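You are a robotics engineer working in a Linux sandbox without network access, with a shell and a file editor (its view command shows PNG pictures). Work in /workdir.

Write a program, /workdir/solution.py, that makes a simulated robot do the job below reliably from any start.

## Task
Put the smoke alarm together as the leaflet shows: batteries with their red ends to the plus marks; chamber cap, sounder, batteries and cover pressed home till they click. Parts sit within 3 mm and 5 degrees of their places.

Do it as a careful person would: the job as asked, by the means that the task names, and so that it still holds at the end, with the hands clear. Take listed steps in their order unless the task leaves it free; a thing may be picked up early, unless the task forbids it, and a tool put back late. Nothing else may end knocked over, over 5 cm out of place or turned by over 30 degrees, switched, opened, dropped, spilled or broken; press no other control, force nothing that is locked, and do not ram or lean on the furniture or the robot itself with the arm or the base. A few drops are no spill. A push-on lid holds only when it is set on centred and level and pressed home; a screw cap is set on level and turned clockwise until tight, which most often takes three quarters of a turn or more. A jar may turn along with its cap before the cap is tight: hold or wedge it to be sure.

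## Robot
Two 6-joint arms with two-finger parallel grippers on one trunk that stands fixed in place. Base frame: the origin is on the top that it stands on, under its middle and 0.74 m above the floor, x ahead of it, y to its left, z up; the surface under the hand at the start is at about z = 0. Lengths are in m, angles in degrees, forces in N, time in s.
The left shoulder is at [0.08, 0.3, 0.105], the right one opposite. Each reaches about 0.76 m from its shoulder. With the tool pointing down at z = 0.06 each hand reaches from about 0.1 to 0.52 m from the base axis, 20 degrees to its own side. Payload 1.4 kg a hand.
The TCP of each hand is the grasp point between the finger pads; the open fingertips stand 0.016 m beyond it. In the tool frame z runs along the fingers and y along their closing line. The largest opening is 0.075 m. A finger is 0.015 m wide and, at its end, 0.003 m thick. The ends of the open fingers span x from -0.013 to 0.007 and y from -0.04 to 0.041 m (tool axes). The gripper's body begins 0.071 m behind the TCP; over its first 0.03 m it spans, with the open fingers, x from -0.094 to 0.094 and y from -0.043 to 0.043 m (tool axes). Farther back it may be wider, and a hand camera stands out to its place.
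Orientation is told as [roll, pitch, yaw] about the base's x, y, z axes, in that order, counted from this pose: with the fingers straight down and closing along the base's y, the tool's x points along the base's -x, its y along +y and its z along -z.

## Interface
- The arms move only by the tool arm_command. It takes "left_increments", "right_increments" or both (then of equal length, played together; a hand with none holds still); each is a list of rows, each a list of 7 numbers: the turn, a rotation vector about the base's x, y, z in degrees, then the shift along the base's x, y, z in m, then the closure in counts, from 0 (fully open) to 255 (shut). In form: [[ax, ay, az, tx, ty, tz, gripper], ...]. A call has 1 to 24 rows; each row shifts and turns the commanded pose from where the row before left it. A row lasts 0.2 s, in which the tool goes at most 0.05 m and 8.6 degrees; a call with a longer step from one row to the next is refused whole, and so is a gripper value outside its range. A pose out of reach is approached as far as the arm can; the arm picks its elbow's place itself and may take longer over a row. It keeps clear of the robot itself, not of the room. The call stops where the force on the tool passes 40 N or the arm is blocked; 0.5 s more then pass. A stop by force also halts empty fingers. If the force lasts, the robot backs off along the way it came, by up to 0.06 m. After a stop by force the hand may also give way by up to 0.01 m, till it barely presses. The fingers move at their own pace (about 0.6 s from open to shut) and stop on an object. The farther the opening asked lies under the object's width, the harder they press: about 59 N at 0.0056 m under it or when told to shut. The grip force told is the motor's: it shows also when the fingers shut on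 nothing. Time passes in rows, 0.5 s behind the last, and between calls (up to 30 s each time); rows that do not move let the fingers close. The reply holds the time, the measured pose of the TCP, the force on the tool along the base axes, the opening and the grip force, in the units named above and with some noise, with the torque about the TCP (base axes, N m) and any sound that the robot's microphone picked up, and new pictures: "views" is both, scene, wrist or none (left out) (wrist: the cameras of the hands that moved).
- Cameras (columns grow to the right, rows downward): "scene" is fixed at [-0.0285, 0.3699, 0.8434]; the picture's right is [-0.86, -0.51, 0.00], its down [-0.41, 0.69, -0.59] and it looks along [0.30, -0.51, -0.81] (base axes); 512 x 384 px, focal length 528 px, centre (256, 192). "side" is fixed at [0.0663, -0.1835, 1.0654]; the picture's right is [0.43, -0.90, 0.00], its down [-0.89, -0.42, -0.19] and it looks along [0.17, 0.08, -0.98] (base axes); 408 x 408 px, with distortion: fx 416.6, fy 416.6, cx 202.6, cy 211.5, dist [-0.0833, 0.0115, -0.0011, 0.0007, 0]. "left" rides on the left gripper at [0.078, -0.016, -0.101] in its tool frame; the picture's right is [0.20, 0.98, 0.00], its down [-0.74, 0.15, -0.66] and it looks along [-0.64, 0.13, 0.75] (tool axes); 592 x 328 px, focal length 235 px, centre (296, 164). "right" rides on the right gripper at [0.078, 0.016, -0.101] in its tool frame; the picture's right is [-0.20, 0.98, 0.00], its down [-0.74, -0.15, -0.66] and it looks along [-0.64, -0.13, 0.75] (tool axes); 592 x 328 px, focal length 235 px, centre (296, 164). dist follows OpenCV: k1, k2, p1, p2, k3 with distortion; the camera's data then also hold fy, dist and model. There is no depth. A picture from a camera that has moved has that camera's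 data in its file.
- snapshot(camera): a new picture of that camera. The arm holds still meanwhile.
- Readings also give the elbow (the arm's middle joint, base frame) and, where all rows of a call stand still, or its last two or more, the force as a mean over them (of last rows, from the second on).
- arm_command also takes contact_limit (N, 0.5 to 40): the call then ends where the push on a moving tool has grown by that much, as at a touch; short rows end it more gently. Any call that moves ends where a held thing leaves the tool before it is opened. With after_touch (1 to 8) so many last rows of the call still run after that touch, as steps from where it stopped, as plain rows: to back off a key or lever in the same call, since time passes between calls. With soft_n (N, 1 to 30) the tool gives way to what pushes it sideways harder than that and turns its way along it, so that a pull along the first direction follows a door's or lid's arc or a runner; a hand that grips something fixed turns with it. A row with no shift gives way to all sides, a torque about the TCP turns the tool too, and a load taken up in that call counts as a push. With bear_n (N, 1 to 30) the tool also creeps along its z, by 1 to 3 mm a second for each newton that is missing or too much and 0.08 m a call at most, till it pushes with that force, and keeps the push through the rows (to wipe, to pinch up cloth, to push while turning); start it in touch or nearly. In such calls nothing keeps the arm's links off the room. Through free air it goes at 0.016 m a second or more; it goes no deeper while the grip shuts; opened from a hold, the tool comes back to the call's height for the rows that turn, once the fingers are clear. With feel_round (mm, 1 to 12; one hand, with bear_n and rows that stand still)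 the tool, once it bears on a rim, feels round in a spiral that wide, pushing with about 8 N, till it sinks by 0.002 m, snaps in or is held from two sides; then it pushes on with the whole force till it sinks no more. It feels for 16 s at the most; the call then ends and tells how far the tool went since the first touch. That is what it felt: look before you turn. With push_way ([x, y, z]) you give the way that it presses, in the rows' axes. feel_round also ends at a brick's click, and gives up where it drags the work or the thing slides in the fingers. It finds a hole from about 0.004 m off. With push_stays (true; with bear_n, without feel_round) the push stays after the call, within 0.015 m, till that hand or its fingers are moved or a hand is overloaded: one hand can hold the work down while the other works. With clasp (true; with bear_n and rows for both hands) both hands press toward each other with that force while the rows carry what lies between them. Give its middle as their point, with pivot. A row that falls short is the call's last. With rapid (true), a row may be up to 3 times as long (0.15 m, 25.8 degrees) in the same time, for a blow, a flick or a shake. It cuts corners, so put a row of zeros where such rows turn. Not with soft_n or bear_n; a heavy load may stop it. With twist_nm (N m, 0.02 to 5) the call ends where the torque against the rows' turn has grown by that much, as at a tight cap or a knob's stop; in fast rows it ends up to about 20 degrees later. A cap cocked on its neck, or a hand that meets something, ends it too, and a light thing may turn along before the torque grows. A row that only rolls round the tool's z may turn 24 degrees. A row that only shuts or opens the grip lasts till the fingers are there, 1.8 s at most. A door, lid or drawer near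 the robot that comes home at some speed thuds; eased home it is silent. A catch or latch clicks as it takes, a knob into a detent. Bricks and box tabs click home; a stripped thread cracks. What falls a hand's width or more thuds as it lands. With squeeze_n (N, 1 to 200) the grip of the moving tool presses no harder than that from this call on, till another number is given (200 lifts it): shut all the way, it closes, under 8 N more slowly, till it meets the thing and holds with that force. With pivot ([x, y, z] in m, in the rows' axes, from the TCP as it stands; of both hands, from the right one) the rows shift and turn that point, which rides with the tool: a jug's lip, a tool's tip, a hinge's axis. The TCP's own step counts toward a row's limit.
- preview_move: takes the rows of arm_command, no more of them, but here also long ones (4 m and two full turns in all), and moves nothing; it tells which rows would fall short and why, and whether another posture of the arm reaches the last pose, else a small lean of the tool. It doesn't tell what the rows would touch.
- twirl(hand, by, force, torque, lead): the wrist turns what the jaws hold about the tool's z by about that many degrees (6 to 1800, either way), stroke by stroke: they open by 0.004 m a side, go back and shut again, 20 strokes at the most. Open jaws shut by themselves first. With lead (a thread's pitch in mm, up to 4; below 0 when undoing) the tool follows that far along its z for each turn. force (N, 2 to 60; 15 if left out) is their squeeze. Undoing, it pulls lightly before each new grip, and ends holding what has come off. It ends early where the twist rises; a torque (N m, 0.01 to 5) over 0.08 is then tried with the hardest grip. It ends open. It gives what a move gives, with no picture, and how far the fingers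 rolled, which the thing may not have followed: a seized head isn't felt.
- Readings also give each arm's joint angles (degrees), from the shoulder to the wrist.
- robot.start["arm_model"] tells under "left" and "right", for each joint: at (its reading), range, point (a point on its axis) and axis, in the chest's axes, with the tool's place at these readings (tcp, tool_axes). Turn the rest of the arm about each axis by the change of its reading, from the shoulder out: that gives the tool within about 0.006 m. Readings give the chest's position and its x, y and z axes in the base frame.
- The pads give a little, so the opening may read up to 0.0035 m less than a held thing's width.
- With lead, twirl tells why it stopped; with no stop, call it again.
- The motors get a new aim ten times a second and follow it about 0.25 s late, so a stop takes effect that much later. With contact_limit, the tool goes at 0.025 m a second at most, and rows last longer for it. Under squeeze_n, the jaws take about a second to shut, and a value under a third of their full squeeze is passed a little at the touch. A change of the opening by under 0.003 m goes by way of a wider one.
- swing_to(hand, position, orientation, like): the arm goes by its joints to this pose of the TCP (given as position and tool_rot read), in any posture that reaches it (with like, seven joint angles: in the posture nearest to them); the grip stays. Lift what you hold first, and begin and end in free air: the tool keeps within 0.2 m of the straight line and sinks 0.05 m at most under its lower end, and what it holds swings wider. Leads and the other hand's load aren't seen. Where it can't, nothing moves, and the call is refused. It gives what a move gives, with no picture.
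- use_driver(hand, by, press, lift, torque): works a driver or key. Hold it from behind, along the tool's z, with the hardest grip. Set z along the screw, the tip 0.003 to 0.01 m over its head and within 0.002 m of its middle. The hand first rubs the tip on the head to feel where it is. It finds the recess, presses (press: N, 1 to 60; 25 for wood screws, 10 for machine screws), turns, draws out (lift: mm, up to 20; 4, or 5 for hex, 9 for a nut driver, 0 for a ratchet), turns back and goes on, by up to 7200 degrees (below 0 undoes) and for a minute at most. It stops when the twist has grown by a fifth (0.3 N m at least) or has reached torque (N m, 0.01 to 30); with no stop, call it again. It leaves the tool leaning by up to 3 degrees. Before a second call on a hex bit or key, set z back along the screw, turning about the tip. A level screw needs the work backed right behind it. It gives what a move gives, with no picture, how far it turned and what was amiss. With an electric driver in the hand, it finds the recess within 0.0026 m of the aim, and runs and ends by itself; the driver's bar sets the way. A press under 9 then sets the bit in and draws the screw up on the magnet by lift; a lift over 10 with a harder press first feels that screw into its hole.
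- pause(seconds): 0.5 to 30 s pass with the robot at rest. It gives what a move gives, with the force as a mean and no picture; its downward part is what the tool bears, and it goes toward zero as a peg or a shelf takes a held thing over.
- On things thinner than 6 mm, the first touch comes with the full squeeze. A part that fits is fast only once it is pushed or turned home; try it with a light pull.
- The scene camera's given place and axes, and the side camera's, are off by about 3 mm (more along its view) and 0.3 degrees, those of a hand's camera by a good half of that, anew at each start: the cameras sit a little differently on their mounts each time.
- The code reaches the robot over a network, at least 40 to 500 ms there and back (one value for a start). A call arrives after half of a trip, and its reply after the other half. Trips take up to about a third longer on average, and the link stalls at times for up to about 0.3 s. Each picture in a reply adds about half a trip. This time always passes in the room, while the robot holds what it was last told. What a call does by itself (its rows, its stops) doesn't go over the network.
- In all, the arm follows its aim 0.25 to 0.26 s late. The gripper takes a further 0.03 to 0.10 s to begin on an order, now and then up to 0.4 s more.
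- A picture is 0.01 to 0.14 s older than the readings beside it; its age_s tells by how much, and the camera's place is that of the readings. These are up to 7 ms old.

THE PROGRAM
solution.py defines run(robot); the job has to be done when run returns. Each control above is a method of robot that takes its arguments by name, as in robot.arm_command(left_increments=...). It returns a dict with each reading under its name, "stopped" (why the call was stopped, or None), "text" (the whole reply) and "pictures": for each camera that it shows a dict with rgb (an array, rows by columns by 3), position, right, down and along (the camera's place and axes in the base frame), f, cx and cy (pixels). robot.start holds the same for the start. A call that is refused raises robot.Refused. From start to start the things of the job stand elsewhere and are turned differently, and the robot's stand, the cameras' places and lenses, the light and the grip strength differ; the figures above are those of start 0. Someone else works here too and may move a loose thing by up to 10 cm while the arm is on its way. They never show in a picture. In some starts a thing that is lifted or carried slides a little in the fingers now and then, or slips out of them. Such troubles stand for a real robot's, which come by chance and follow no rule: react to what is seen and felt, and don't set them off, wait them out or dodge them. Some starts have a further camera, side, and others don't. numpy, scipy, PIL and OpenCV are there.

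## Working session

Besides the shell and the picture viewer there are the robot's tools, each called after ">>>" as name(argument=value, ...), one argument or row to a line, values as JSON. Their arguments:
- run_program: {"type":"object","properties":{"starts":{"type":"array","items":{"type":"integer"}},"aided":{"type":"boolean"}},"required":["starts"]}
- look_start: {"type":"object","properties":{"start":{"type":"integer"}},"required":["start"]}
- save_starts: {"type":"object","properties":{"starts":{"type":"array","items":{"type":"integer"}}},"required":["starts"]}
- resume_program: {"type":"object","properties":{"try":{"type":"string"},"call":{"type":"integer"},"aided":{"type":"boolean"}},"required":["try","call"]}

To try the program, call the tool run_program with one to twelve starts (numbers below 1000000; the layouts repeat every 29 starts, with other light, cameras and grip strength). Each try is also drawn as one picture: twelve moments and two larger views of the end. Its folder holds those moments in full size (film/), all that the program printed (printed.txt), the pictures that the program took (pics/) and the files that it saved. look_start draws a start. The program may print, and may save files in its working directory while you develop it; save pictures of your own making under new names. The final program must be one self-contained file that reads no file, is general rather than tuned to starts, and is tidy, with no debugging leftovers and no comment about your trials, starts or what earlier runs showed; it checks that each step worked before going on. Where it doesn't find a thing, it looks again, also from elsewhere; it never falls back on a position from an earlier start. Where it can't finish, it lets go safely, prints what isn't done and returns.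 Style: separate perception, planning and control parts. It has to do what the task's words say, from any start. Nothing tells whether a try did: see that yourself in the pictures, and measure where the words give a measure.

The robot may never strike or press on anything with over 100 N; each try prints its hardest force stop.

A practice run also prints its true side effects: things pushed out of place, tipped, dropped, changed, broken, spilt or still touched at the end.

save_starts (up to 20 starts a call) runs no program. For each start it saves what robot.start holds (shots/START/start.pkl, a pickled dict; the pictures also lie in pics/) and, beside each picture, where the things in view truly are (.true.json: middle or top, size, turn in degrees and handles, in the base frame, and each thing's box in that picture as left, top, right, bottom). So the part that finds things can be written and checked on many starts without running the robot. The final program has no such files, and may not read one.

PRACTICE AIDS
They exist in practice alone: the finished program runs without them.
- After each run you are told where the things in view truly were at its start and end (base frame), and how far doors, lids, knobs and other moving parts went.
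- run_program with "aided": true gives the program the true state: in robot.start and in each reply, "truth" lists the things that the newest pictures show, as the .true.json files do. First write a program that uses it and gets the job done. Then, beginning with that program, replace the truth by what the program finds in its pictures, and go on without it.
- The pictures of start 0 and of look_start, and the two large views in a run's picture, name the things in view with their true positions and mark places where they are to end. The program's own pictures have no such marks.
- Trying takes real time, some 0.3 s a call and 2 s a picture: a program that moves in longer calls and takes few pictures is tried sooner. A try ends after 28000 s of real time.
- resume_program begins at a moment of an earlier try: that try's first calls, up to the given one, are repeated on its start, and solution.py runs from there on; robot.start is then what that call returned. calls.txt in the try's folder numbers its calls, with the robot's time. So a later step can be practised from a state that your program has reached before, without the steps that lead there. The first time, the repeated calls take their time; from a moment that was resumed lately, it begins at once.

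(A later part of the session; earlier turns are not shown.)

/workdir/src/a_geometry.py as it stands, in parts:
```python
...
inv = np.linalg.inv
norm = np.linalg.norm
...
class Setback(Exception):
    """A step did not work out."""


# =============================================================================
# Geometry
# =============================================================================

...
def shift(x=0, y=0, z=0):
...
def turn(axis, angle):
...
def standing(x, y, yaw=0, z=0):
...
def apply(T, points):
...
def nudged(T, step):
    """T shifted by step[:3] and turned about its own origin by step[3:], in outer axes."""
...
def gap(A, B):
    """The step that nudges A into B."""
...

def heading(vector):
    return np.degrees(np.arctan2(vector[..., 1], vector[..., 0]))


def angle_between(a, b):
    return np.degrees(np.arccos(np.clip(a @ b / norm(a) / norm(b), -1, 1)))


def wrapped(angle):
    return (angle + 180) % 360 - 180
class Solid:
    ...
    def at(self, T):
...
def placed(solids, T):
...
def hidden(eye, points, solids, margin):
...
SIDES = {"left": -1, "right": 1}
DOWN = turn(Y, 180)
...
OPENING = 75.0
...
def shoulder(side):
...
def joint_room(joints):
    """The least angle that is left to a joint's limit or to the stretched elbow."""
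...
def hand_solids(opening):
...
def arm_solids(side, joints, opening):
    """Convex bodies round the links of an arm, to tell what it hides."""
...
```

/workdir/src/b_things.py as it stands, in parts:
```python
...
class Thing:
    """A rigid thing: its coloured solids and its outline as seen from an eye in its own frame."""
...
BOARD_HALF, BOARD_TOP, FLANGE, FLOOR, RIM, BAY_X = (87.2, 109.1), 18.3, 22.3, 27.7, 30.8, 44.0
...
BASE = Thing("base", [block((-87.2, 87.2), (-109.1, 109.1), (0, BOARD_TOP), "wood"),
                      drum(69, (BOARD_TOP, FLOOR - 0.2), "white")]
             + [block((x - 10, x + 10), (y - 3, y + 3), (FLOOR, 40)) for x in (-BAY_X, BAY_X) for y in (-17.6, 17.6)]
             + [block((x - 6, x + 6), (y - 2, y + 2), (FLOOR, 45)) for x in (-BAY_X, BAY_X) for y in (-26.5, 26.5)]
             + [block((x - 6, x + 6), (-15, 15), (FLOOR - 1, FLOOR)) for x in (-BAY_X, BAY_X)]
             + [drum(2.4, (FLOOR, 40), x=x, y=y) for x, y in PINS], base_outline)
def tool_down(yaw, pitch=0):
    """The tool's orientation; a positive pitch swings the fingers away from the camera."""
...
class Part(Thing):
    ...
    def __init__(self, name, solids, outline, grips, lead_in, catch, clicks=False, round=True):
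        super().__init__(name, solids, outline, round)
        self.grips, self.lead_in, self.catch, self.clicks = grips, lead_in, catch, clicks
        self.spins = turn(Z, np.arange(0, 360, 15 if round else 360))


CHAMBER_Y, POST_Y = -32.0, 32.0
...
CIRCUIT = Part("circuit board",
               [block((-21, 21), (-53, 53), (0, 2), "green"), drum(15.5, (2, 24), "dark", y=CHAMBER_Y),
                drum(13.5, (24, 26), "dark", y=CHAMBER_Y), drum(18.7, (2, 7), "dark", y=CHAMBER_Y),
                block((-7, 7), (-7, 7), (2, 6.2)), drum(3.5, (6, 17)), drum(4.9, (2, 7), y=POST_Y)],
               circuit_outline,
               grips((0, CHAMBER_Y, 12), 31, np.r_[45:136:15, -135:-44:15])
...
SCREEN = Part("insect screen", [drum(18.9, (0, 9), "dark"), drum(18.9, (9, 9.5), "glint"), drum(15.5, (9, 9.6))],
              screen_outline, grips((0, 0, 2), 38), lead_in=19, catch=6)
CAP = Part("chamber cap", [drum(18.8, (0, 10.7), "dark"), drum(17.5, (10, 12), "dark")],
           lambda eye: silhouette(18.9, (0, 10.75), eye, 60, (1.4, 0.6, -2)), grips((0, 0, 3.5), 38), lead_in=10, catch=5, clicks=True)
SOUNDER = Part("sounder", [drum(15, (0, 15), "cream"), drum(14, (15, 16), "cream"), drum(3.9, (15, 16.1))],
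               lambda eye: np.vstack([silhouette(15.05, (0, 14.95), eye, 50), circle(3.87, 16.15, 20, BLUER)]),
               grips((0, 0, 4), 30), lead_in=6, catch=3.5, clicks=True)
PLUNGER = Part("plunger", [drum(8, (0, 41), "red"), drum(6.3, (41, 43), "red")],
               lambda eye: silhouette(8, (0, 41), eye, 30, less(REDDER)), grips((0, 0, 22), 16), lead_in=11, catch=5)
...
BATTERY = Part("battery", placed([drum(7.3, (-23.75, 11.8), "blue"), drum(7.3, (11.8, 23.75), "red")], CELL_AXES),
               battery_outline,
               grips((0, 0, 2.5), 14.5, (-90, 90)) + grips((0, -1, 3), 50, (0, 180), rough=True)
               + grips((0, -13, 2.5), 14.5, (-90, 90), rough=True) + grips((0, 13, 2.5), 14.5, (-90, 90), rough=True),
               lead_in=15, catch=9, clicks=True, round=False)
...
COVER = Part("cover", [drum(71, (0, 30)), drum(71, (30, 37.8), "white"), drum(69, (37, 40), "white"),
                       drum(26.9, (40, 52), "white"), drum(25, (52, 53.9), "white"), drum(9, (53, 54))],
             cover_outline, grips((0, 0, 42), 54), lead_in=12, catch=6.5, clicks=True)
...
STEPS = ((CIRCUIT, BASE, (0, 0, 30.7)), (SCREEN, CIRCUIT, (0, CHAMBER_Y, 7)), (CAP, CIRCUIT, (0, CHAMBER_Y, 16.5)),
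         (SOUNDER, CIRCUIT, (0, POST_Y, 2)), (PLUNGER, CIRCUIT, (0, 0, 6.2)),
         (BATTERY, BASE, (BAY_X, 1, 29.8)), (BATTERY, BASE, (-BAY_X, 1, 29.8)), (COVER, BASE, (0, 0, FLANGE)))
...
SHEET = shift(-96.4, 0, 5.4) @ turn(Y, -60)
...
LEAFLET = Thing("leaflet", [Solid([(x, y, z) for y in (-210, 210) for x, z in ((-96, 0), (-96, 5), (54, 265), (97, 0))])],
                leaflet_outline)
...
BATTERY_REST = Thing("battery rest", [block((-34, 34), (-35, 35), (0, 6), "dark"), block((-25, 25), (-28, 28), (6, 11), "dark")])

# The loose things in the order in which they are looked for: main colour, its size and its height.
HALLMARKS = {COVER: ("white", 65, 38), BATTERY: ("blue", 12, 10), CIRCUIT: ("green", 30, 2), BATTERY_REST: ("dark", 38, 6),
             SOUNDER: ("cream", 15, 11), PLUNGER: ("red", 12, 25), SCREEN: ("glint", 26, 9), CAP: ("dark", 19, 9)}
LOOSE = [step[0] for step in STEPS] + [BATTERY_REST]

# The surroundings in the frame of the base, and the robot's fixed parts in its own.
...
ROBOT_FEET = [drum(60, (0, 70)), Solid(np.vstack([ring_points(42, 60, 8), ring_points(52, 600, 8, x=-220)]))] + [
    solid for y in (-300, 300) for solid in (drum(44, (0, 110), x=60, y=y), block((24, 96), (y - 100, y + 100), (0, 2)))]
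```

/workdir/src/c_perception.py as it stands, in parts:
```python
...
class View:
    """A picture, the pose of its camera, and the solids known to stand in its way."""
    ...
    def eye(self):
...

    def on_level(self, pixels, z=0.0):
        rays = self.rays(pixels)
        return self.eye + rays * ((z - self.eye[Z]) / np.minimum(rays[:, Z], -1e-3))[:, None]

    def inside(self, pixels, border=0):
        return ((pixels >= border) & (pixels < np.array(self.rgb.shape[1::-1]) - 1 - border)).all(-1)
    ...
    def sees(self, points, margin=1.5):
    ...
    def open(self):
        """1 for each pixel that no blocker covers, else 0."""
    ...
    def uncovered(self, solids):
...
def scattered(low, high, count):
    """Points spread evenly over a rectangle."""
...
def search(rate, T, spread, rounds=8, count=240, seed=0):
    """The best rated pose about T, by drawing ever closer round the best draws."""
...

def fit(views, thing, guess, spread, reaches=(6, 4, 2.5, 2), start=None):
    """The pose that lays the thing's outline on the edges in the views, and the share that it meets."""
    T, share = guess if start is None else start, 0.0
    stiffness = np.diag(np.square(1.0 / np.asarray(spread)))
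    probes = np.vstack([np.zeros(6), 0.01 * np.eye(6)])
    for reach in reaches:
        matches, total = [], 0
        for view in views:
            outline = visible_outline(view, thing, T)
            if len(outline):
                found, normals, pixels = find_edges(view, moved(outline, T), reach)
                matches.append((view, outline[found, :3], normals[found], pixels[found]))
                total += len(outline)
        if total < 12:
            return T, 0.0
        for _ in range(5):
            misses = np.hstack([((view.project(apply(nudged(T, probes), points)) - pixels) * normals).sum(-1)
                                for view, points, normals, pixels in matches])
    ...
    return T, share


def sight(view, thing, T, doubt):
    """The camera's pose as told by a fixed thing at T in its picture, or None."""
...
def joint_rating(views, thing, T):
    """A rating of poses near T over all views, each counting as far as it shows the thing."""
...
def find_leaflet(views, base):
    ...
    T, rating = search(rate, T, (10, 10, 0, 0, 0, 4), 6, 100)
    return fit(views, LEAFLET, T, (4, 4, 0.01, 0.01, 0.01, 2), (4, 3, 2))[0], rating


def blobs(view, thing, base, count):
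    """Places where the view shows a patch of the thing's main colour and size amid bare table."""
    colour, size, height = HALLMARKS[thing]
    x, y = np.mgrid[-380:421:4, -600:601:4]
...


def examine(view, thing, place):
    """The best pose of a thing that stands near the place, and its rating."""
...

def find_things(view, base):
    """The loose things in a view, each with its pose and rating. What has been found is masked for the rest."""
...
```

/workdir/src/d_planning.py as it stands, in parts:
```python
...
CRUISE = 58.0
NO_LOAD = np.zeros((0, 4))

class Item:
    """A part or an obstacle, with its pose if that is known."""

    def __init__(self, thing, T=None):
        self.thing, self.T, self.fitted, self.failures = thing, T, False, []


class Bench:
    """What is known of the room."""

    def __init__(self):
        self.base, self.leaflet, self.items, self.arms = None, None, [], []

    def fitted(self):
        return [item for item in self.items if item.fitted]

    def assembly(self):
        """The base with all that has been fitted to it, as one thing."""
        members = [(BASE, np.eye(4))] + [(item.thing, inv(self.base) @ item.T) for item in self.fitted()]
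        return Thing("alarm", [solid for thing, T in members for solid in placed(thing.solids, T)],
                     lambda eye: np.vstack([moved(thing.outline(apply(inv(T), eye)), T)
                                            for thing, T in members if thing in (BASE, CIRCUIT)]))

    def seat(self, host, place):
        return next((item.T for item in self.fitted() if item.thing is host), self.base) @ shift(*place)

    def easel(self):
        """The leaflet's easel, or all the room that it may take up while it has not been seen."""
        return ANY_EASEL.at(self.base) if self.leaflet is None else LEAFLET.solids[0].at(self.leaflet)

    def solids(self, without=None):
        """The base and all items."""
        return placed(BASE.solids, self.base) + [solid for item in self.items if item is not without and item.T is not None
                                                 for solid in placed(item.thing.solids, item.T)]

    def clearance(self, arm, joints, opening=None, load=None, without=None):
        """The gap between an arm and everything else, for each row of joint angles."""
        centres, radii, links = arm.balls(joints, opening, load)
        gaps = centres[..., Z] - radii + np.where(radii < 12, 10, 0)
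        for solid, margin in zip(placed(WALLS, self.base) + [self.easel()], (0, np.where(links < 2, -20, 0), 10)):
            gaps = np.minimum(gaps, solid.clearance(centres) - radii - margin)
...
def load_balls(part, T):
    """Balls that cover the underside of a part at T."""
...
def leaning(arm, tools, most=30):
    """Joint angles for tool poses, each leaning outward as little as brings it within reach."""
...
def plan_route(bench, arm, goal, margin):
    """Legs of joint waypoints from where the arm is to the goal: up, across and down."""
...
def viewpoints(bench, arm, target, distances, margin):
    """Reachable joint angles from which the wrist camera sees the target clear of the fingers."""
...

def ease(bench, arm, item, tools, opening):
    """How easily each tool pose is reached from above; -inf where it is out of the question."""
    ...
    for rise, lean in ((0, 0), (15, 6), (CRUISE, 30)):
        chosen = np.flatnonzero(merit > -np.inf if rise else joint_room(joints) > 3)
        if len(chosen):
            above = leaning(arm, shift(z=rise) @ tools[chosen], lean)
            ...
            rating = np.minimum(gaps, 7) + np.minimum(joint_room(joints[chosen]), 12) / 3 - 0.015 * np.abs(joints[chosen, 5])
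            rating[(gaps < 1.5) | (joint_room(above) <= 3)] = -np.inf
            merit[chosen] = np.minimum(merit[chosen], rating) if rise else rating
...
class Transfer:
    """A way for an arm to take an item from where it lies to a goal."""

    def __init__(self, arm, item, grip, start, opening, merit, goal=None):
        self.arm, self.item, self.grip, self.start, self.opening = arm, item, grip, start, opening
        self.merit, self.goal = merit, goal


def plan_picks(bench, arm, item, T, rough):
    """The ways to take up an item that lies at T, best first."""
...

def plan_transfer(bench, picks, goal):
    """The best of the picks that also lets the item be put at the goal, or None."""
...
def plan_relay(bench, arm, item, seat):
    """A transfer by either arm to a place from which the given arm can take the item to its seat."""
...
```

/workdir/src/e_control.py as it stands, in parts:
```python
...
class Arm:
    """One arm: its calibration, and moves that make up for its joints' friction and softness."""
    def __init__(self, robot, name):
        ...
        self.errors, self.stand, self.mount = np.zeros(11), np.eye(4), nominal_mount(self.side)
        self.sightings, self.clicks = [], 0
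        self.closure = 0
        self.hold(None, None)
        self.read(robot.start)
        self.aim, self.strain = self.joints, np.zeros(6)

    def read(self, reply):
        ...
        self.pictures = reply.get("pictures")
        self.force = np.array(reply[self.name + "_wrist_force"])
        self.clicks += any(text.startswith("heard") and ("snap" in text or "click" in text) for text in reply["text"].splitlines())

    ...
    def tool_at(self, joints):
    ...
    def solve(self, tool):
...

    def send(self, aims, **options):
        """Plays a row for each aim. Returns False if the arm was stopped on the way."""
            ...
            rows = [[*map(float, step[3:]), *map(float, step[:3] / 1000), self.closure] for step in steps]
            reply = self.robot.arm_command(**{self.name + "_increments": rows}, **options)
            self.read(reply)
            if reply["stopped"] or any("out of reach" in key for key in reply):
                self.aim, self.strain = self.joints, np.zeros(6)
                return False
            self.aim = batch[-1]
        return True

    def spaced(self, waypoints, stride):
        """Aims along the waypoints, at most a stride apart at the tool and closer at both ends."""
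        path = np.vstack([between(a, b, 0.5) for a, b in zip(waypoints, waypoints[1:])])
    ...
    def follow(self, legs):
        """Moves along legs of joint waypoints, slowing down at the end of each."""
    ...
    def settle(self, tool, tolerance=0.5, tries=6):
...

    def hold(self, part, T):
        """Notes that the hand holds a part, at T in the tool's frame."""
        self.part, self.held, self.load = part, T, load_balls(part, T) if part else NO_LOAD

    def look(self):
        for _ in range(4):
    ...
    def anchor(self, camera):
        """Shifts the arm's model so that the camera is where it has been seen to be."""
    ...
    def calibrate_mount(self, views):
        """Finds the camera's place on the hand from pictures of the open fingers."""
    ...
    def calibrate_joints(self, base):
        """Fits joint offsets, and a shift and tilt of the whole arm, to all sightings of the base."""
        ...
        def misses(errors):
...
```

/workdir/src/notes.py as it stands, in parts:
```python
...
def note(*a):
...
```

View /workdir/tmp/a.png

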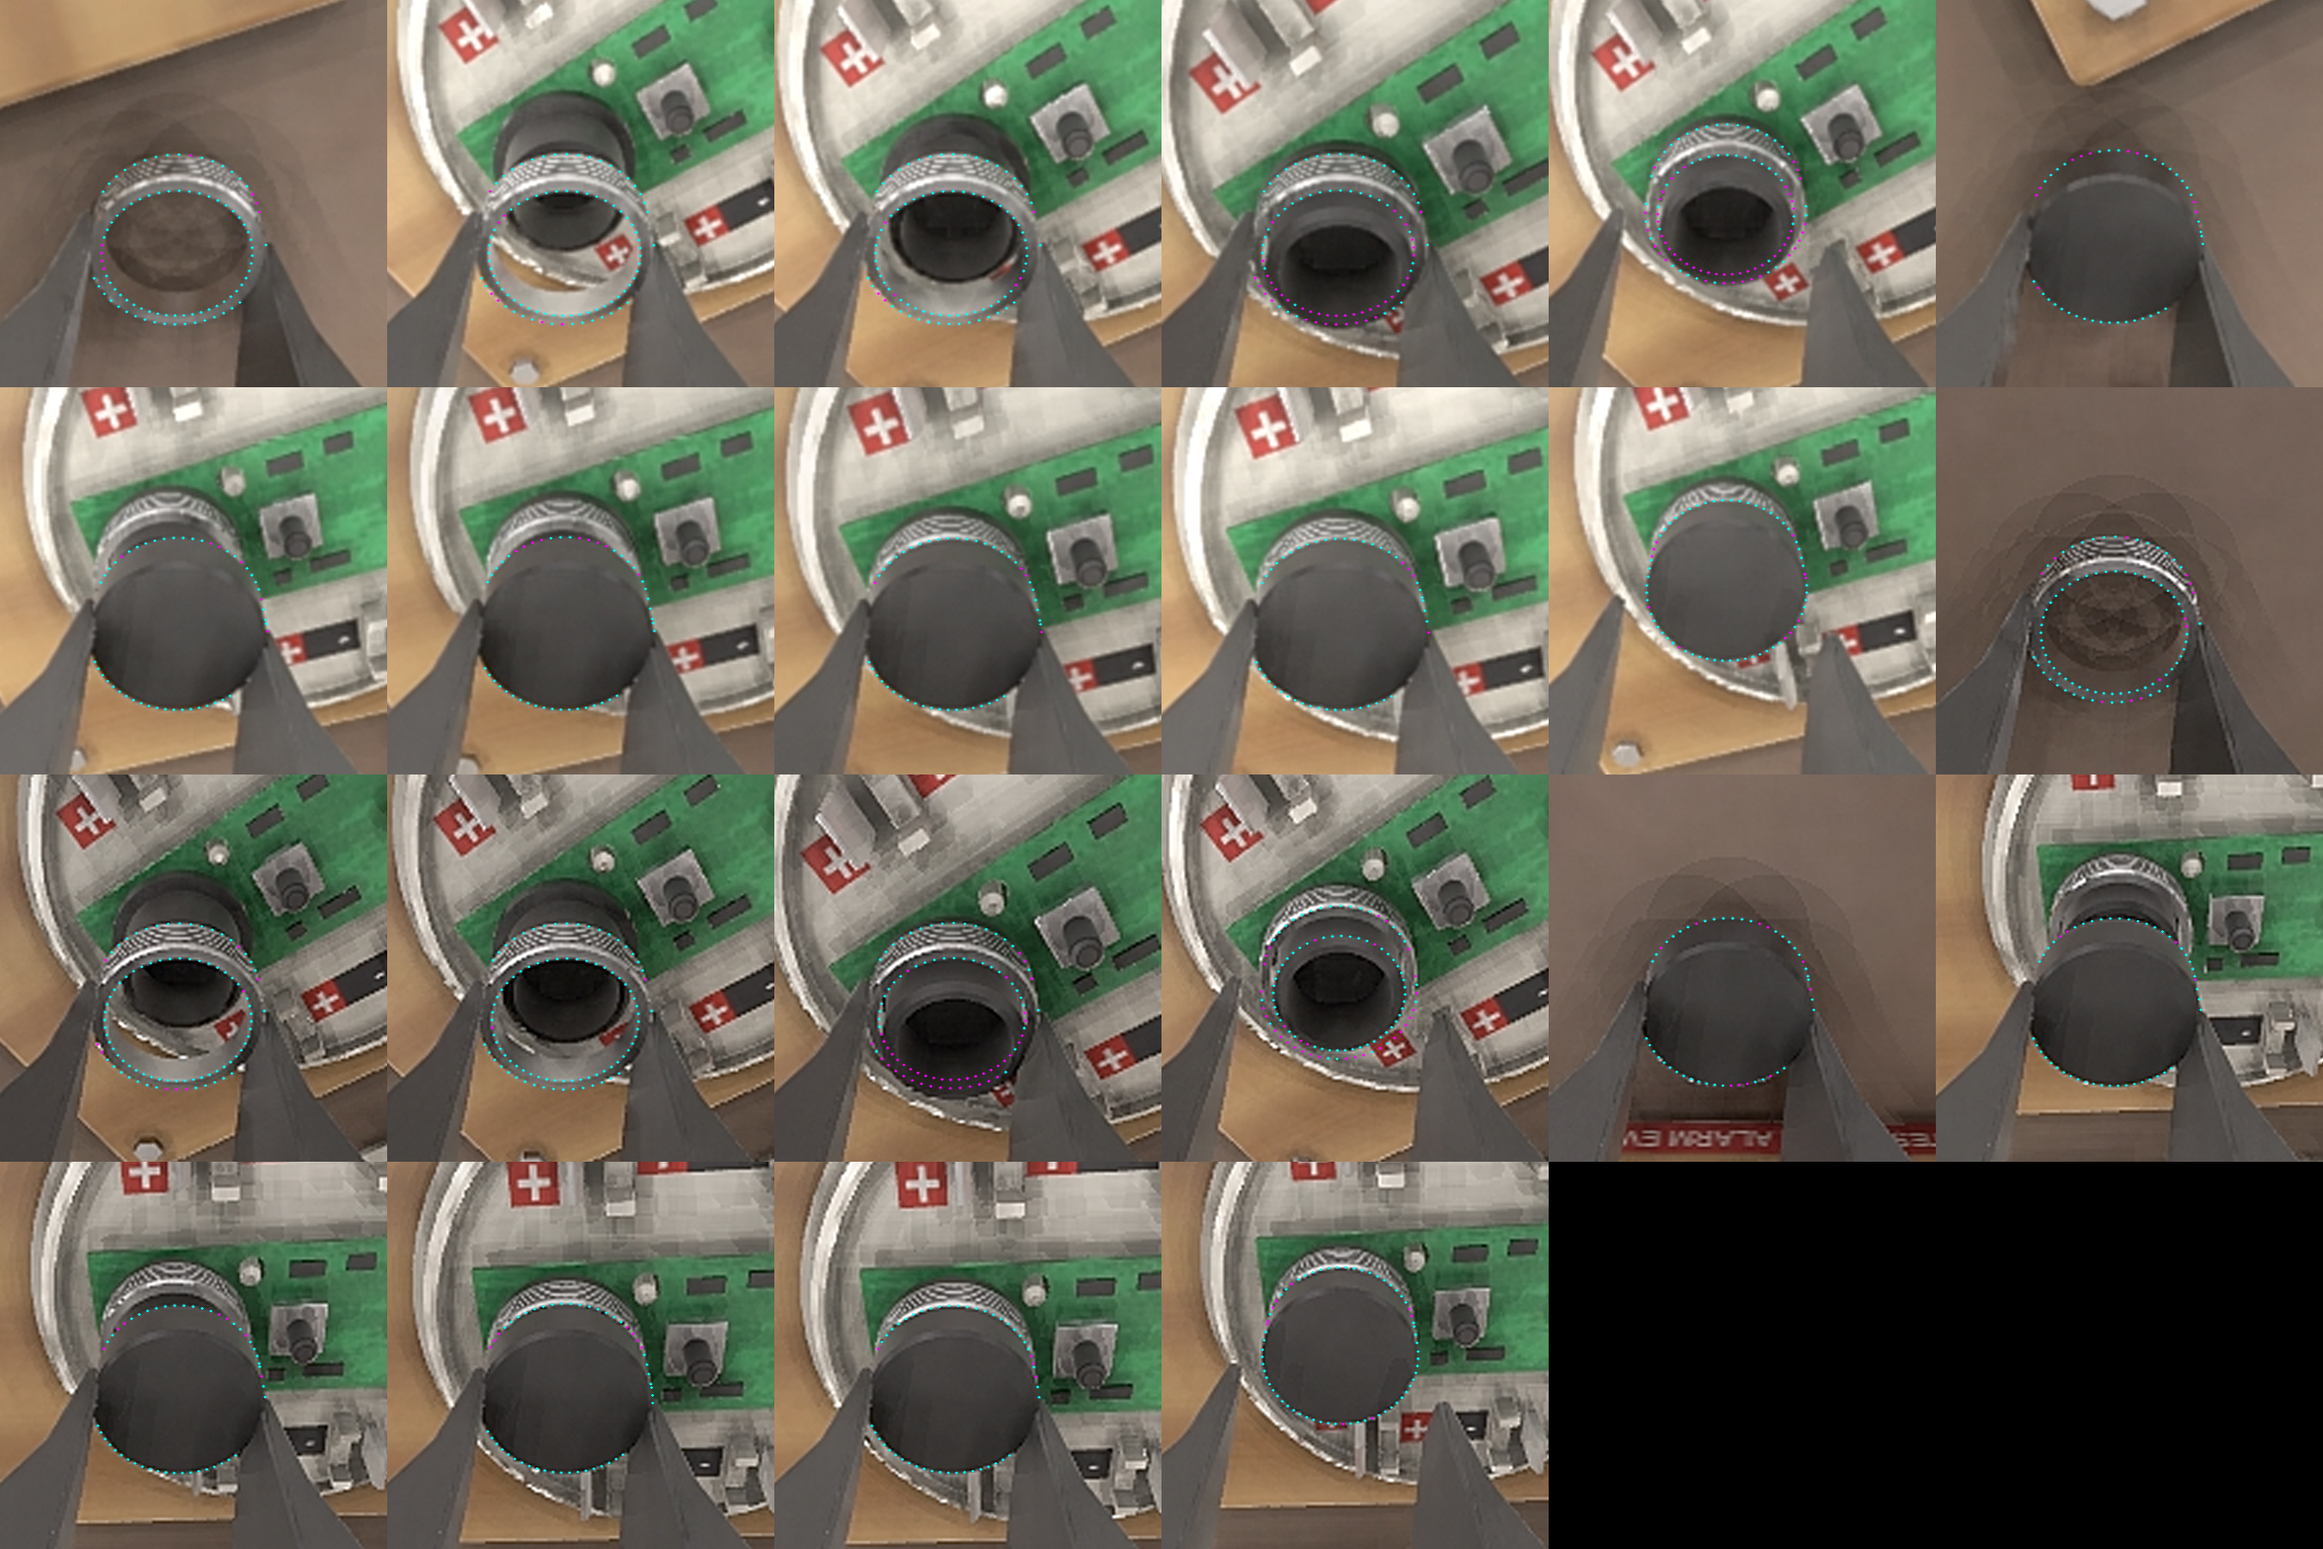

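```bash
cd /workdir
python3 - <<'E'
p='src/b_things.py';s=open(p).read()
s=s.replace('''        self.spins = turn(Z, np.arange(0, 360, 15 if round else 360))
''','''        self.spins = turn(Z, np.arange(0, 360, 15 if round else 360))
        self.on_any_ground = Thing(name, solids, lambda eye: outline(eye) * np.repeat((1, 0), (9, 3)))
''')
a=s.index("# The loose things in the order");b=s.index("LOOSE =")
s=s[:a]+'''# The loose things in the order in which they are looked for: their main colour, the size
# and the height of its patch, and the least rating that counts as a find.
HALLMARKS = {COVER: ("white", 65, 38, 0.42), BATTERY: ("blue", 12, 10, 0.36), CIRCUIT: ("green", 30, 2, 0.36),
             BATTERY_REST: ("dark", 38, 6, 0.48), SOUNDER: ("cream", 15, 11, 0.38), PLUNGER: ("red", 12, 25, 0.5),
             SCREEN: ("glint", 26, 9, 0.475), CAP: ("dark", 19, 9, 0.44)}
'''+s[b:]
s=s.replace("LOOSE = [step[0] for step in STEPS] + [BATTERY_REST]\n","")
open(p,'w').write(s)

p='src/c_perception.py';s=open(p).read()
s=s.replace("colour, size, height = HALLMARKS[thing]","colour, size, height, _ = HALLMARKS[thing]")
s=s.replace('''    def on_level(self, pixels, z=0.0):
        rays = self.rays(pixels)
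        return self.eye + rays * ((z - self.eye[Z]) / np.minimum(rays[:, Z], -1e-3))[:, None]

''','''    def behind(self, solids):
        """The same view with more in its way."""
        return View(self.picture, self.T, self.blockers + list(solids))

    def doubt(self, point):
        """How far off a place on the table may be when it is told from this view."""
        return 2 + 0.008 * norm(self.eye - point) ** 2 / self.eye[Z]

''')
s=s.replace('''def fit(views, thing, guess, spread, reaches=(6, 4, 2.5, 2), start=None):
    """The pose that lays the thing's outline on the edges in the views, and the share that it meets."""
    T, share = guess if start is None else start, 0.0
    stiffness = np.diag(np.square(1.0 / np.asarray(spread)))
''','''def fit(views, thing, guess, spread, reaches=(6, 4, 2.5, 2), start=None, axes=np.eye(3)):
    """The pose that lays the thing's outline on the edges in the views, and the share that it meets.

    The spread tells how far the pose may lie from the guess, along and about the axes.
    """
    T, share = guess if start is None else start, 0.0
    stiffness = np.kron(np.eye(2), axes) / np.square(spread) @ np.kron(np.eye(2), axes.T)
''')
s=s.replace('''    return fit(views, LEAFLET, T, (4, 4, 0.01, 0.01, 0.01, 2), (4, 3, 2))[0], rating
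''','''    return fit(views, LEAFLET, T, (4, 4, 0.01, 0.01, 0.01, 2), (4, 3, 2))[0] if rating > 0.6 else None


def aligned(view, base):
    """A fixed camera's view, shifted so that it shows the base where that is taken to be."""
    T, share = fit([view], BASE, base, (8, 8, 0.01, 0.01, 0.01, 0.3), (5, 3, 2))
    return View(view.picture, shift(*(base - T)[:3, 3]) @ view.T, view.blockers) if share > 0.5 else view
''')
a=s.index("def find_things")
s=s[:a]+'''def find_things(view, base, wanted):
    """Those of the wanted things that a view shows, each with its pose and rating.

    What has been found is masked in the view for the things that follow.
    """
    found = []
    for thing in filter(wanted.count, HALLMARKS):
        trials = [examine(view, thing, place) for place in blobs(view, thing, base, 10 if thing is SCREEN else 4)]
        for T, rating in sorted(trials, key=lambda trial: -trial[1]):
            kept = [U for other, U, _ in found if other is thing]
            if rating > HALLMARKS[thing][3] and len(kept) < wanted.count(thing) and all(distance(T, U) > 28 for U in kept):
                found.append((thing, T, rating))
                view.open = view.open * cv2.erode(view.uncovered(placed(thing.solids, T)), np.ones((3, 3)))
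    return found


def best_fit(fits):
    return max(fits, key=lambda result: result[1])


def refit(view, thing, calm, spread, axes):
    """A fit that may stray by the spread from a calm one, if that is clearly better; else the calm one."""
    T, share = calm
    if share > 0.88:
        return calm
    steps = np.random.default_rng(0).normal(size=(10, 6)) * spread @ np.kron(np.eye(2), axes.T)
    loose = best_fit(fit([view], thing, T, spread, (8, 5, 3, 2, 2), nudged(T, 0.7 * step), axes) for step in steps)
    return loose if loose[1] > max(share + 0.12, 0.7) else calm


def locate(view, part, T, doubt):
    """The pose of a part that stands near T, and the share of its outline that the view bears out."""
    start, depths, spin = T, (0,), 0.01 if part.round else doubt
    if doubt > 2:
        start, _ = search(joint_rating([view], part, T), T, (doubt, doubt, 0.3 * doubt, 0, 0, 0.5 * spin))
        depths = (0, -5, 5, -10, 10)
    spread = (doubt + 2, doubt + 2, min(doubt, 6) + 1, 0.5, 0.5, spin)
    ray = (start[:3, 3] - view.eye) / norm(start[:3, 3] - view.eye)
    calm = best_fit(fit([view], part, T, spread, (5, 3, 2, 2), shift(*ray * depth) @ start) for depth in depths)
    return refit(view, part, calm, (3, 3, 3, 7, 0.3, 2), T[:3, :3]) if part is BATTERY else calm


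def locate_held(view, part, T):
    """The same for a part in the fingers, with the view and the poses in the tool's frame."""
    spin = 0.01 if part.round else 1.5
    looks = part.on_any_ground if part in (SCREEN, CAP) else part
    return refit(view, looks, fit([view], looks, T, (1.5, 1.5, 0.5, 0.3, 1, spin)), (4, 1, 4, 0.3, 7, spin), np.eye(3))


def locate_seated(view, part, seat):
    """The same for a part that has been let go at its seat."""
    return fit([view], part.on_any_ground if part in (SCREEN, CAP) else part, seat, (2, 2, 2, 1, 1, 1))
'''
open(p,'w').write(s)

p='src/a_geometry.py';s=open(p).read()
s=s.replace('''def heading(vector):''','''def distance(A, B):
    return norm((A - B)[:3, 3])


def heading(vector):''')
s=s.replace('''def angle_between(a, b):
    return np.degrees(np.arccos(np.clip(a @ b / norm(a) / norm(b), -1, 1)))


''','')
open(p,'w').write(s)

p='src/d_planning.py';s=open(p).read()
a=s.index("class Item:");b=s.index("    def fitted(self):")
s=s[:a]+'''class Item:
    """A loose thing and what is known of it.

    T is its pose, or None while that is unknown; doubt tells how far off that may be, and
    trust how well the pictures bear it out. Misses are places where it was sought in vain,
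    failures are postures in which it could not be taken up or put in.
    """

    def __init__(self, thing):
        self.thing, self.T, self.trust, self.doubt = thing, None, 0.0, np.inf
        self.fitted, self.misses, self.failures = False, [], []

    def lose(self, last_pose):
        self.T, self.trust = None, 0.0
        self.misses.append(last_pose)

    def seen(self, T, trust, doubt):
        if self.T is not None and self.thing.round:
            T = standing(*T[:2, 3], heading(self.T[:3, X]), T[Z, 3])
        self.T, self.trust, self.doubt = T, trust, doubt


class Bench:
    """What is known of the room."""

    def __init__(self, arms):
        self.arms, self.base, self.leaflet = arms, None, None
        self.items = [Item(part) for part, _, _ in STEPS] + [Item(BATTERY_REST)]

    def take_stock(self, views):
        """Brings the leaflet and the loose items up to date with new views."""
        views = [view.behind(ROBOT_FEET + placed(self.assembly().solids, self.base)) for view in views]
        if self.leaflet is None:
            self.leaflet = find_leaflet(views, self.base)
        else:
            near = [view for view in views if view.doubt(apply(self.leaflet, SHEET[:3, 3])) < 9]
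            T, share = fit(near, LEAFLET, self.leaflet, (5, 5, 0.01, 0.01, 0.01, 1.5), (8, 5, 3, 2))
            self.leaflet = T if share > 0.7 else self.leaflet
        for view in views:
            self.match_up(view.behind([self.easel()]))

    def match_up(self, view):
        """Pairs the things that a view shows with the loose items, moving those that were believed elsewhere."""
        loose = [item for item in self.items if not item.fitted and all(item is not arm.item for arm in self.arms)]
        due = [item for item in loose if item.T is not None and view.sees(apply(item.T, item.thing.corners)).mean() > 0.8]
        strays = []
        for thing, T, rating in find_things(view, self.base, [item.thing for item in loose]):
            doubt = view.doubt(T[:3, 3])
            near = [item for item in loose if item.thing is thing and item.T is not None
                    and distance(item.T, T) < 12 + doubt + item.doubt]
            if near:
                item = min(near, key=lambda item: distance(item.T, T))
                loose.remove(item)
                item.seen(T if doubt < item.doubt + 2 else item.T, max(rating, item.trust), min(doubt, item.doubt))
            else:
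                strays.append((thing, T, rating, doubt))
        for item in set(due) & set(loose):
            item.trust -= 0.3
        for thing, T, rating, doubt in strays:
            item = min((item for item in loose if item.thing is thing), key=lambda item: item.trust)
            if rating > item.trust and (doubt < 7 or all(distance(T, miss) > 20 for miss in item.misses)):
                loose.remove(item)
                item.seen(T, rating, doubt)

'''+s[b:]
s=s.replace('''def ease(bench''','''def table_spots(bench):
    """Places all over the part of the table where loose things may lie."""
    spots = apply(bench.base, np.c_[scattered((-360, -560), (330, 560), 700), np.full(700, 8)])
    return spots[np.min([solid.clearance(spots) for solid in placed(BASE.solids, bench.base) + ROBOT_FEET + [bench.easel()]], 0) > 0]


def in_sight(bench, arm, joints, spots):
    """Which spots the wrist camera shows well from a posture."""
    tool = arm.tool_at(joints)
    local = apply(inv(tool @ arm.mount), spots)
    blockers = placed(hand_solids(OPENING), tool) + [BASE.solids[0].at(bench.base), bench.easel()] + ROBOT_FEET
    return ((np.abs(local[:, :2]) < local[:, Z:] * (1.05, 0.55)).all(1) & (norm(local, axis=1) < 450)
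            & ~hidden(apply(tool, arm.mount[:3, 3]), spots, blockers, 8))


def lookout(bench, arm, spots, weights):
    """The posture from which the wrist camera shows most of the weighted spots."""
    random = np.random.default_rng(len(spots))
    targets = spots[np.argsort(-weights * random.random(len(spots)) / (200 + norm(spots - shoulder(arm.side), axis=1)))[:6]]
    options = [joints for target in targets for joints in random.permutation(viewpoints(bench, arm, target, (220, 280, 350), 18))[:15]]
    if not options:
        raise Setback("there is no place left for the %s camera to look from" % arm.name)
    return max(options, key=lambda joints: weights @ in_sight(bench, arm, joints, spots))


def ease(bench''')
s=s.replace('''    """A way for an arm to take an item from where it lies to a goal."""''','''    """A way for an arm to take an item from where it lies to a goal: its seat, or another place on the table."""''')
s=s.replace('''        self.merit, self.goal = merit, goal
''','''        self.merit, self.goal, self.final = merit, goal, False
''')
s+='''

def plan_next(bench, arm, item, seat):
    """The transfer that takes an item to its seat or, failing that, nearer to it."""
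    plan = plan_transfer(bench, plan_picks(bench, arm, item, item.T, False), seat)
    if plan is None:
        return plan_relay(bench, arm, item, seat)
    plan.final = True
    return plan
'''
open(p,'w').write(s)

p='src/e_control.py';s=open(p).read()
s=s.replace('''        self.closure = 0
        self.hold(None, None)
        self.read(robot.start)
''','''        self.closure = 0
        self.read(robot.start)
        self.hold(None, None)
''')
s=s.replace("        self.force = np.array(reply[self.name + \"_wrist_force\"])\n","        self.force = np.array(reply[self.name + \"_wrist_force\"])  # BUILD-DROP\n")
s=s.replace('''    def send(self, aims''','''    def solids(self):
        return placed(arm_solids(self.side, self.joints + self.offsets, self.opening), self.stand)

    def send(self, aims''')
s=s.replace('''            reply = self.robot.arm_command(**{self.name + "_increments": rows}, **options)
            self.read(reply)
''','''            try:
                reply = self.robot.arm_command(**{self.name + "_increments": rows}, **options)
            except self.robot.Refused as refusal:
                raise Setback("a move of the %s arm was refused: %s" % (self.name, refusal))
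            self.read(reply)
''')
s=s.replace('''            self.aim = batch[-1]
        return True
''','''            self.aim = batch[-1]
            if self.emptied:
                raise Setback("the %s slipped out of the fingers" % self.item.thing.name)
        return True
''')
s=s.replace('''    def hold(self, part, T):
        """Notes that the hand holds a part, at T in the tool's frame."""
        self.part, self.held, self.load = part, T, load_balls(part, T) if part else NO_LOAD
''','''    def hold(self, item, T):
        """Notes that the hand holds an item, at T in the tool's frame."""
        self.item, self.held, self.load = item, T, load_balls(item.thing, T) if item else NO_LOAD
        self.width = self.opening

    @property
    def emptied(self):
        return self.item is not None and self.opening < self.width - 4
''')
open(p,'w').write(s)
E
cat > src/f_job.py <<'E'
from e_control import *  # BUILD-DROP
from notes import note  # BUILD-DROP


# =============================================================================
# The job
# =============================================================================

# Where a part is tried, relative to its seat, until it goes in.
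PROBES = ((0, 0), (0, 0), (1.5, 0), (-1.5, 0), (0, 1.5), (0, -1.5))
ATTEMPTS = 14


class Job:
    def __init__(self, robot):
        self.robot, self.bench = robot, Bench([Arm(robot, name) for name in SIDES])
        self.main = self.working = self.plan = None

    # ---- getting about

    def travel(self, arm, goal):
        arm.follow(plan_route(self.bench, arm, goal, 14 if arm.sightings else 22))

    def draw_in(self, arm):
        """Pulls a hand straight back toward its shoulder, through room that the arm already takes up."""
        reach = turn(Z, arm.side * arm.joints[0]) @ shift(150, 0, 150) @ tool_down(0, 0)
        arm.follow([[arm.joints, np.r_[arm.solve(shift(*shoulder(arm.side)[:2]) @ reach)[:5], arm.joints[5]]]])

    def park(self, arm):
        """Folds an arm up where it is in the least way."""
        bearing, radius = (axis.ravel() for axis in np.meshgrid(np.arange(-45, 46, 15), (170, 200, 230)))
        tools = shift(*shoulder(arm.side)[:2]) @ turn(Z, arm.side * bearing) @ shift(radius - 44, 0, 130) @ DOWN
        joints = arm.solve(tools)
        merit = np.minimum(self.bench.clearance(arm, joints), 30) - 0.1 * np.abs(bearing + 15) - 0.02 * radius
        self.travel(arm, joints[np.argmax(np.where(joint_room(joints) > 3, merit, -999))])

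    def hand_over(self, arm):
        """Makes room for an arm by parking the other, and calibrates it before its first use."""
        if self.working not in (None, arm):
            self.park(self.working)
        self.working = arm
        if not arm.calibrated:
            self.calibrate(arm)

    # ---- looking

    def fixed_views(self):
        blockers = ROBOT_FEET + [solid for arm in self.bench.arms for solid in arm.solids()]
        views = [View(self.robot.snapshot(camera=name)["pictures"][name], blockers=blockers)
                 for name in self.robot.start["pictures"] if name not in SIDES]
        return views if self.bench.base is None else [aligned(view, self.bench.base) for view in views]

    def wrist_view(self, arm):
        others = [solid for other in self.bench.arms if other is not arm for solid in other.solids()]
        return arm.look().behind(arm.solids()[:1] + others)

    def find_base(self):
        """Looks for the base with the fixed cameras and, if need be, by turning the hand cameras about."""
        base, views = find_base(self.fixed_views()), []
        for spin in (0, -50, 50):
            for arm in self.bench.arms if base is None else []:
                arm.follow([[arm.joints, np.r_[arm.joints[:5], spin]]])
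                views.append(self.wrist_view(arm))
            if base is None:
                base = find_base(views + self.fixed_views())
        if base is None:
            raise Setback("the base of the alarm cannot be seen")
        return base

    def calibrate(self, arm):
        """Looks at the base from several sides to learn where the hand and its camera truly are."""
        bench = self.bench
        target = apply(bench.base, (0, 0, FLOOR))
        views, visited = [], []
        arm.grip(OPENING)
        while len(arm.sightings) < 4 or not views:
            options = viewpoints(bench, arm, target, (190, 230, 280, 350, 450), 15 if arm.sightings else 30)
            if len(views) > 8 or not len(options):
                raise Setback("the %s camera cannot make out the base" % arm.name)
            self.travel(arm, next_viewpoint(arm, options, target, visited))
            views.append(self.wrist_view(arm))
            visited.append(arm.joints)
            camera = sight(views[-1], bench.assembly(), bench.base, 8 if arm.sightings else 25)
            if camera is not None:
                arm.sightings.append((arm.joints, inv(camera) @ bench.base))
                arm.calibrate_joints(bench.base)
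        arm.calibrate_mount(views)
        arm.calibrate_joints(bench.base)
        arm.calibrated = True
        note("calibrated", arm.name, arm.errors)
        bench.take_stock([view.seen_from(arm.tool_at(joints) @ arm.mount) for view, joints in zip(views, visited)])

    def seek(self, item):
        """Looks for an item with all cameras, from ever new places, until it shows."""
        bench, spots = self.bench, table_spots(self.bench)
        weights = 1 + sum(30 * np.exp(-(norm((spots - miss[:3, 3])[:, :2], axis=1) / 130) ** 2) for miss in item.misses[-1:]) + 0 * spots[:, X]
        arms = sorted(bench.arms, key=lambda arm: arm is not self.working)
        bench.take_stock(self.fixed_views())
        for arm in [arms[0]] * 4 + [arms[1]] * 3:
            if item.T is None:
                self.hand_over(arm)
            if item.T is None:
                arm.grip(OPENING)
                self.travel(arm, lookout(bench, arm, spots, weights))
                bench.take_stock([self.wrist_view(arm)] + self.fixed_views())
                weights = weights * np.where(in_sight(bench, arm, arm.joints, spots), 0.05, 1)
                note("stock", "seek")
        if item.T is None:
            raise Setback("the %s cannot be found" % item.thing.name)

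    def close_look(self, item, view, doubt):
        """Corrects the pose of a loose part from a view at close range."""
        T, share = locate(view.behind(self.bench.solids(item)), item.thing, item.T, doubt)
        note("look", item, view, T, share)
        if share < 0.45:
            item.lose(item.T)
            self.bench.take_stock([view])
            raise Surprise("the %s is not where it was" % item.thing.name)
        item.T, item.doubt = T, 3

    def check_hold(self, arm, view):
        """Measures how the part sits in the fingers."""
        T, share = locate_held(View(view.picture, arm.mount, hand_solids(arm.opening)), arm.item.thing, arm.held)
        note("hold", arm, view, T, share)
        if share > 0.65:
            arm.hold(arm.item, T)

    def take_bearings(self, arm):
        """Ties the arm's model to the base as the camera sees it, and checks on what the hand holds."""
        view = arm.look()
        if arm.item:
            self.check_hold(arm, view)
            view = view.behind(placed(arm.item.thing.solids, arm.tool @ arm.held))
        camera = sight(view, self.bench.assembly(), self.bench.base, 3)
        note("bearings", arm, view, camera)
        if camera is None:
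            return view
        arm.anchor(camera)
        return view.seen_from(camera)

    # ---- handling parts

    def pick(self, plan):
        arm, item, part, grip = plan.arm, plan.item, plan.item.thing, plan.grip
        item.T = plan.start
        arm.grip(plan.opening)
        self.travel(arm, leaning(arm, shift(z=CRUISE + 4 - grip.tips[Z]) @ item.T @ grip.T))
        view = self.wrist_view(arm)
        item.doubt += 5
        self.bench.take_stock([view])
        note("stock", "hover")
        if distance(item.T, plan.start) > 30 or norm(gap(item.T, plan.start)[3:]) > 30:
            raise Surprise("the %s lies otherwise than thought" % part.name)
        self.close_look(item, view, 10)
        if not still_possible(self.bench, plan):
            raise Surprise("there is no room for the hand at the %s" % part.name)
        arm.step(arm.tool_at(leaning(arm, shift(z=part.height + 6 - grip.tips[Z]) @ item.T @ grip.T)))
        self.close_look(item, arm.look(), 3)
        arm.step(shift(z=2) @ item.T @ grip.T)
        self.close_look(item, arm.look(), 1.5)
        arm.settle(item.T @ grip.T, 0.7)
        arm.grip(0)
        if abs(arm.opening + 1.6 - grip.width) > 2.5:
            raise Setback("the hand missed the %s" % part.name)
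        plan.start, item.T = item.T, None
        arm.hold(item, inv(arm.tool) @ plan.start)
        arm.step(arm.tool_at(leaning(arm, shift(z=18) @ arm.tool)))
        self.check_hold(arm, arm.look())

    def release(self, plan):
        arm, item = plan.arm, plan.item
        item.T, item.trust, item.doubt = arm.tool @ arm.held, 0.9, 6
        arm.hold(None, None)
        arm.grip(min(plan.grip.width + 7, OPENING))
        arm.step(arm.tool_at(leaning(arm, shift(z=item.thing.height + 12 - plan.grip.tips[Z]) @ arm.tool)))

    def height(self, arm, goal):
        return (inv(goal) @ arm.tool @ arm.held)[Z, 3]

    def lower(self, arm, goal, last):
        """Lowers the held part over a goal until it rests on something or is down to the last height."""
        stalls = 0
        while stalls < 2 and self.height(arm, goal) > last:
            before = self.height(arm, goal)
            arm.step(shift(z=before - 2.5) @ goal @ inv(arm.held), force=2 * stalls)
            stalls = stalls + 1 if before - self.height(arm, goal) < 0.7 else 0
            note("lower", arm, goal)

    def press(self, arm, seat):
        """Presses ever harder until there has been a click, and then once more."""
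        for force in range(6, 35, 4):
            clicked = arm.clicks
            arm.step(shift(z=self.height(arm, seat) - 1) @ seat @ inv(arm.held), force=force)
            note("press %d" % force, arm, seat)
            if clicked:
                break
        arm.step(arm.tool, force=1)

    def set_down(self, plan, goal):
        arm = plan.arm
        self.travel(arm, leaning(arm, shift(z=14) @ goal @ inv(arm.held)))
        self.check_hold(arm, arm.look())
        self.lower(arm, goal, -12)
        self.release(plan)
        plan.item.T = standing(*goal[:2, 3], heading(goal[:3, X]))

    def insert(self, plan):
        arm, item, part, seat = plan.arm, plan.item, plan.item.thing, plan.goal
        hovers = leaning(arm, shift(z=np.arange(part.lead_in + 12, 95, 4)) @ seat @ inv(arm.held))
        self.travel(arm, hovers[np.argmax(self.bench.clearance(arm, hovers) > 7)])
        self.take_bearings(arm)
        arm.clicks = 0
        for aside in PROBES:
            goal = shift(*aside) @ seat
            arm.step(shift(z=part.lead_in + 4) @ goal @ inv(arm.held))
            self.take_bearings(arm)
            arm.settle(shift(z=part.lead_in + 2) @ goal @ inv(arm.held), 0.4, 3)
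            self.lower(arm, goal, -6 if part.clicks else 2)
            self.take_bearings(arm)
            if part.clicks and (arm.clicks or self.height(arm, seat) < part.catch):
                self.press(arm, seat)
                self.take_bearings(arm)
            note("seated", arm, seat)
            if arm.clicks if part.clicks else self.height(arm, seat) < part.catch:
                break
        else:
            raise Setback("the %s does not go in" % part.name)
        item.fitted = True
        self.release(plan)
        item.T = seat
        view = self.take_bearings(arm).behind(self.bench.solids(item) if part is SCREEN else [])
        T, share = locate_seated(view, part, seat)
        note("look", item, view, T, share)
        if part is CIRCUIT:
            item.T = T

    def recover(self):
        """After a setback: opens a hand that holds nothing, and puts a held part back where it lay."""
        plan, self.plan = self.plan, None
        if plan is None:
            return
        arm = plan.arm
        arm.rest()
        if arm.item and not arm.emptied:
            self.plan = plan
            self.set_down(plan, plan.start)
        elif arm.item:
            plan.item.lose(arm.tool @ arm.held)
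            arm.hold(None, None)
        if arm.closure == 255:
            arm.grip(plan.opening)
        self.plan = None

    # ---- the steps

    def prepare(self):
        for arm in self.bench.arms:
            self.draw_in(arm)
        self.bench.base = self.find_base()
        self.bench.take_stock(self.fixed_views())
        note("stock", "first")
        self.main = min(self.bench.arms, key=lambda arm: norm(shoulder(arm.side) - self.bench.base[:3, 3]))

    def advance(self, part, seat):
        """Takes a part to its seat or nearer to it. Returns whether it has been fitted."""
        self.recover()
        self.hand_over(self.working or self.main)
        item = min((item for item in self.bench.items if item.thing is part and not item.fitted),
                   key=lambda item: np.inf if item.T is None else distance(item.T, seat))
        if item.T is None:
            self.seek(item)
        plan = plan_next(self.bench, self.main, item, seat)
        if not plan.arm.calibrated:
            self.hand_over(plan.arm)
            return False
        self.hand_over(plan.arm)
        self.plan = plan
        note("plan", plan)
        try:
            self.pick(plan)
            if plan.final:
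                self.insert(plan)
            else:
                self.set_down(plan, plan.goal)
        except Setback as setback:
            if not isinstance(setback, Surprise):
                item.failures.append(plan.arm.solve((plan.goal if plan.arm.item else plan.start) @ plan.grip.T))
            raise
        self.plan = None
        return item.fitted

    def install(self, part, host, place):
        count = len(self.bench.fitted())
        for _ in range(ATTEMPTS):
            try:
                self.advance(part, self.bench.seat(host, place))
            except Setback as setback:
                print("Setback: %s." % setback)
                note("Setback:", setback)
            if len(self.bench.fitted()) > count:
                return
        raise Setback("the %s could not be fitted" % part.name)

    def finish(self):
        """Lets go of whatever is held and takes the hand clear."""
        for _ in range(3):
            try:
                self.recover()
                return self.working and self.park(self.working)
            except Setback as setback:
                print("Setback: %s." % setback)


def run(robot):
    job = Job(robot)
    try:
        job.prepare()
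        for step in STEPS:
            job.install(*step)
        print("The smoke alarm is assembled.")
    except Setback as setback:
        left = [part.name for part, _, _ in STEPS[len(job.bench.fitted()):]]
        print("Stopped: %s. Not fitted: %s." % (setback, ", ".join(left)))
    finally:
        job.finish()
E
python3 - <<'E'
p='/workdir/src/a_geometry.py';s=open(p).read()
s=s.replace('''    """A step did not work out."""
''','''    """A step did not work out."""


class Surprise(Setback):
    """Things turned out to lie otherwise than a plan took them to."""
''')
open(p,'w').write(s)
p='/workdir/src/c_perception.py';s=open(p).read()
s=s.replace('''    def doubt(self, point):''','''    def seen_from(self, T):
        """The same view, with the camera and what is in its way moved to where it truly was."""
        return View(self.picture, T, placed(self.blockers, T @ inv(self.T)))

    def doubt(self, point):''')
open(p,'w').write(s)
p='/workdir/src/e_control.py';s=open(p).read()
s=s.replace("self.sightings, self.clicks = [], 0","self.sightings, self.calibrated, self.clicks = [], False, 0")
s=s.replace('''    def look(self):''','''    def rest(self):
        """Stands still for a moment and takes new readings."""
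        self.read(self.robot.pause(seconds=0.8))

    def look(self):''')
open(p,'w').write(s)
p='/workdir/src/d_planning.py';s=open(p).read()
s=s.replace('''def table_spots(bench):''','''def next_viewpoint(arm, options, target, visited):
    """The option that shows the target well and differs most from the postures visited."""
    cameras = arm.tool_at(options) @ arm.mount
    merit = -0.25 * np.abs(norm(cameras[:, :3, 3] - target, axis=1) - (190 if arm.sightings else 250))
    merit -= 0.5 * np.abs(apply(inv(cameras), target)[:, X])
    if visited:
        merit += norm((options[:, None] - visited) * (1, 1, 1, 1, 1, 0.5), axis=-1).min(1)
    else:
        merit -= 0.3 * np.abs(options[:, 5])
    return options[np.argmax(merit)]


def table_spots(bench):''')
s=s.replace('''def plan_transfer(''','''def still_possible(bench, plan):
    """Whether a planned pick can be made where the item has turned out to lie."""
    return ease(bench, plan.arm, plan.item, (plan.item.T @ plan.grip.T)[None], plan.opening, slack=2)[0] > -np.inf


def plan_transfer(''')
s=s.replace("def ease(bench, arm, item, tools, opening):","def ease(bench, arm, item, tools, opening, slack=0):")
s=s.replace("joint_room(joints) > 3)\n        if len(chosen):","joint_room(joints) > 3 - slack)\n        if len(chosen):")
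s=s.replace("rating[(gaps < 1.5) | (joint_room(above) <= 3)] = -np.inf","rating[(gaps < 1.5 - slack) | (joint_room(above) <= 3 - slack)] = -np.inf")
open(p,'w').write(s)
E
grep -n "slack" src/d_planning.py
```

```text
274:def ease(bench, arm, item, tools, opening, slack=0):
279:        chosen = np.flatnonzero(merit > -np.inf if rise else joint_room(joints) > 3 - slack)
284:            rating[(gaps < 1.5 - slack) | (joint_room(above) <= 3 - slack)] = -np.inf
324:    return ease(bench, plan.arm, plan.item, (plan.item.T @ plan.grip.T)[None], plan.opening, slack=2)[0] > -np.inf
```

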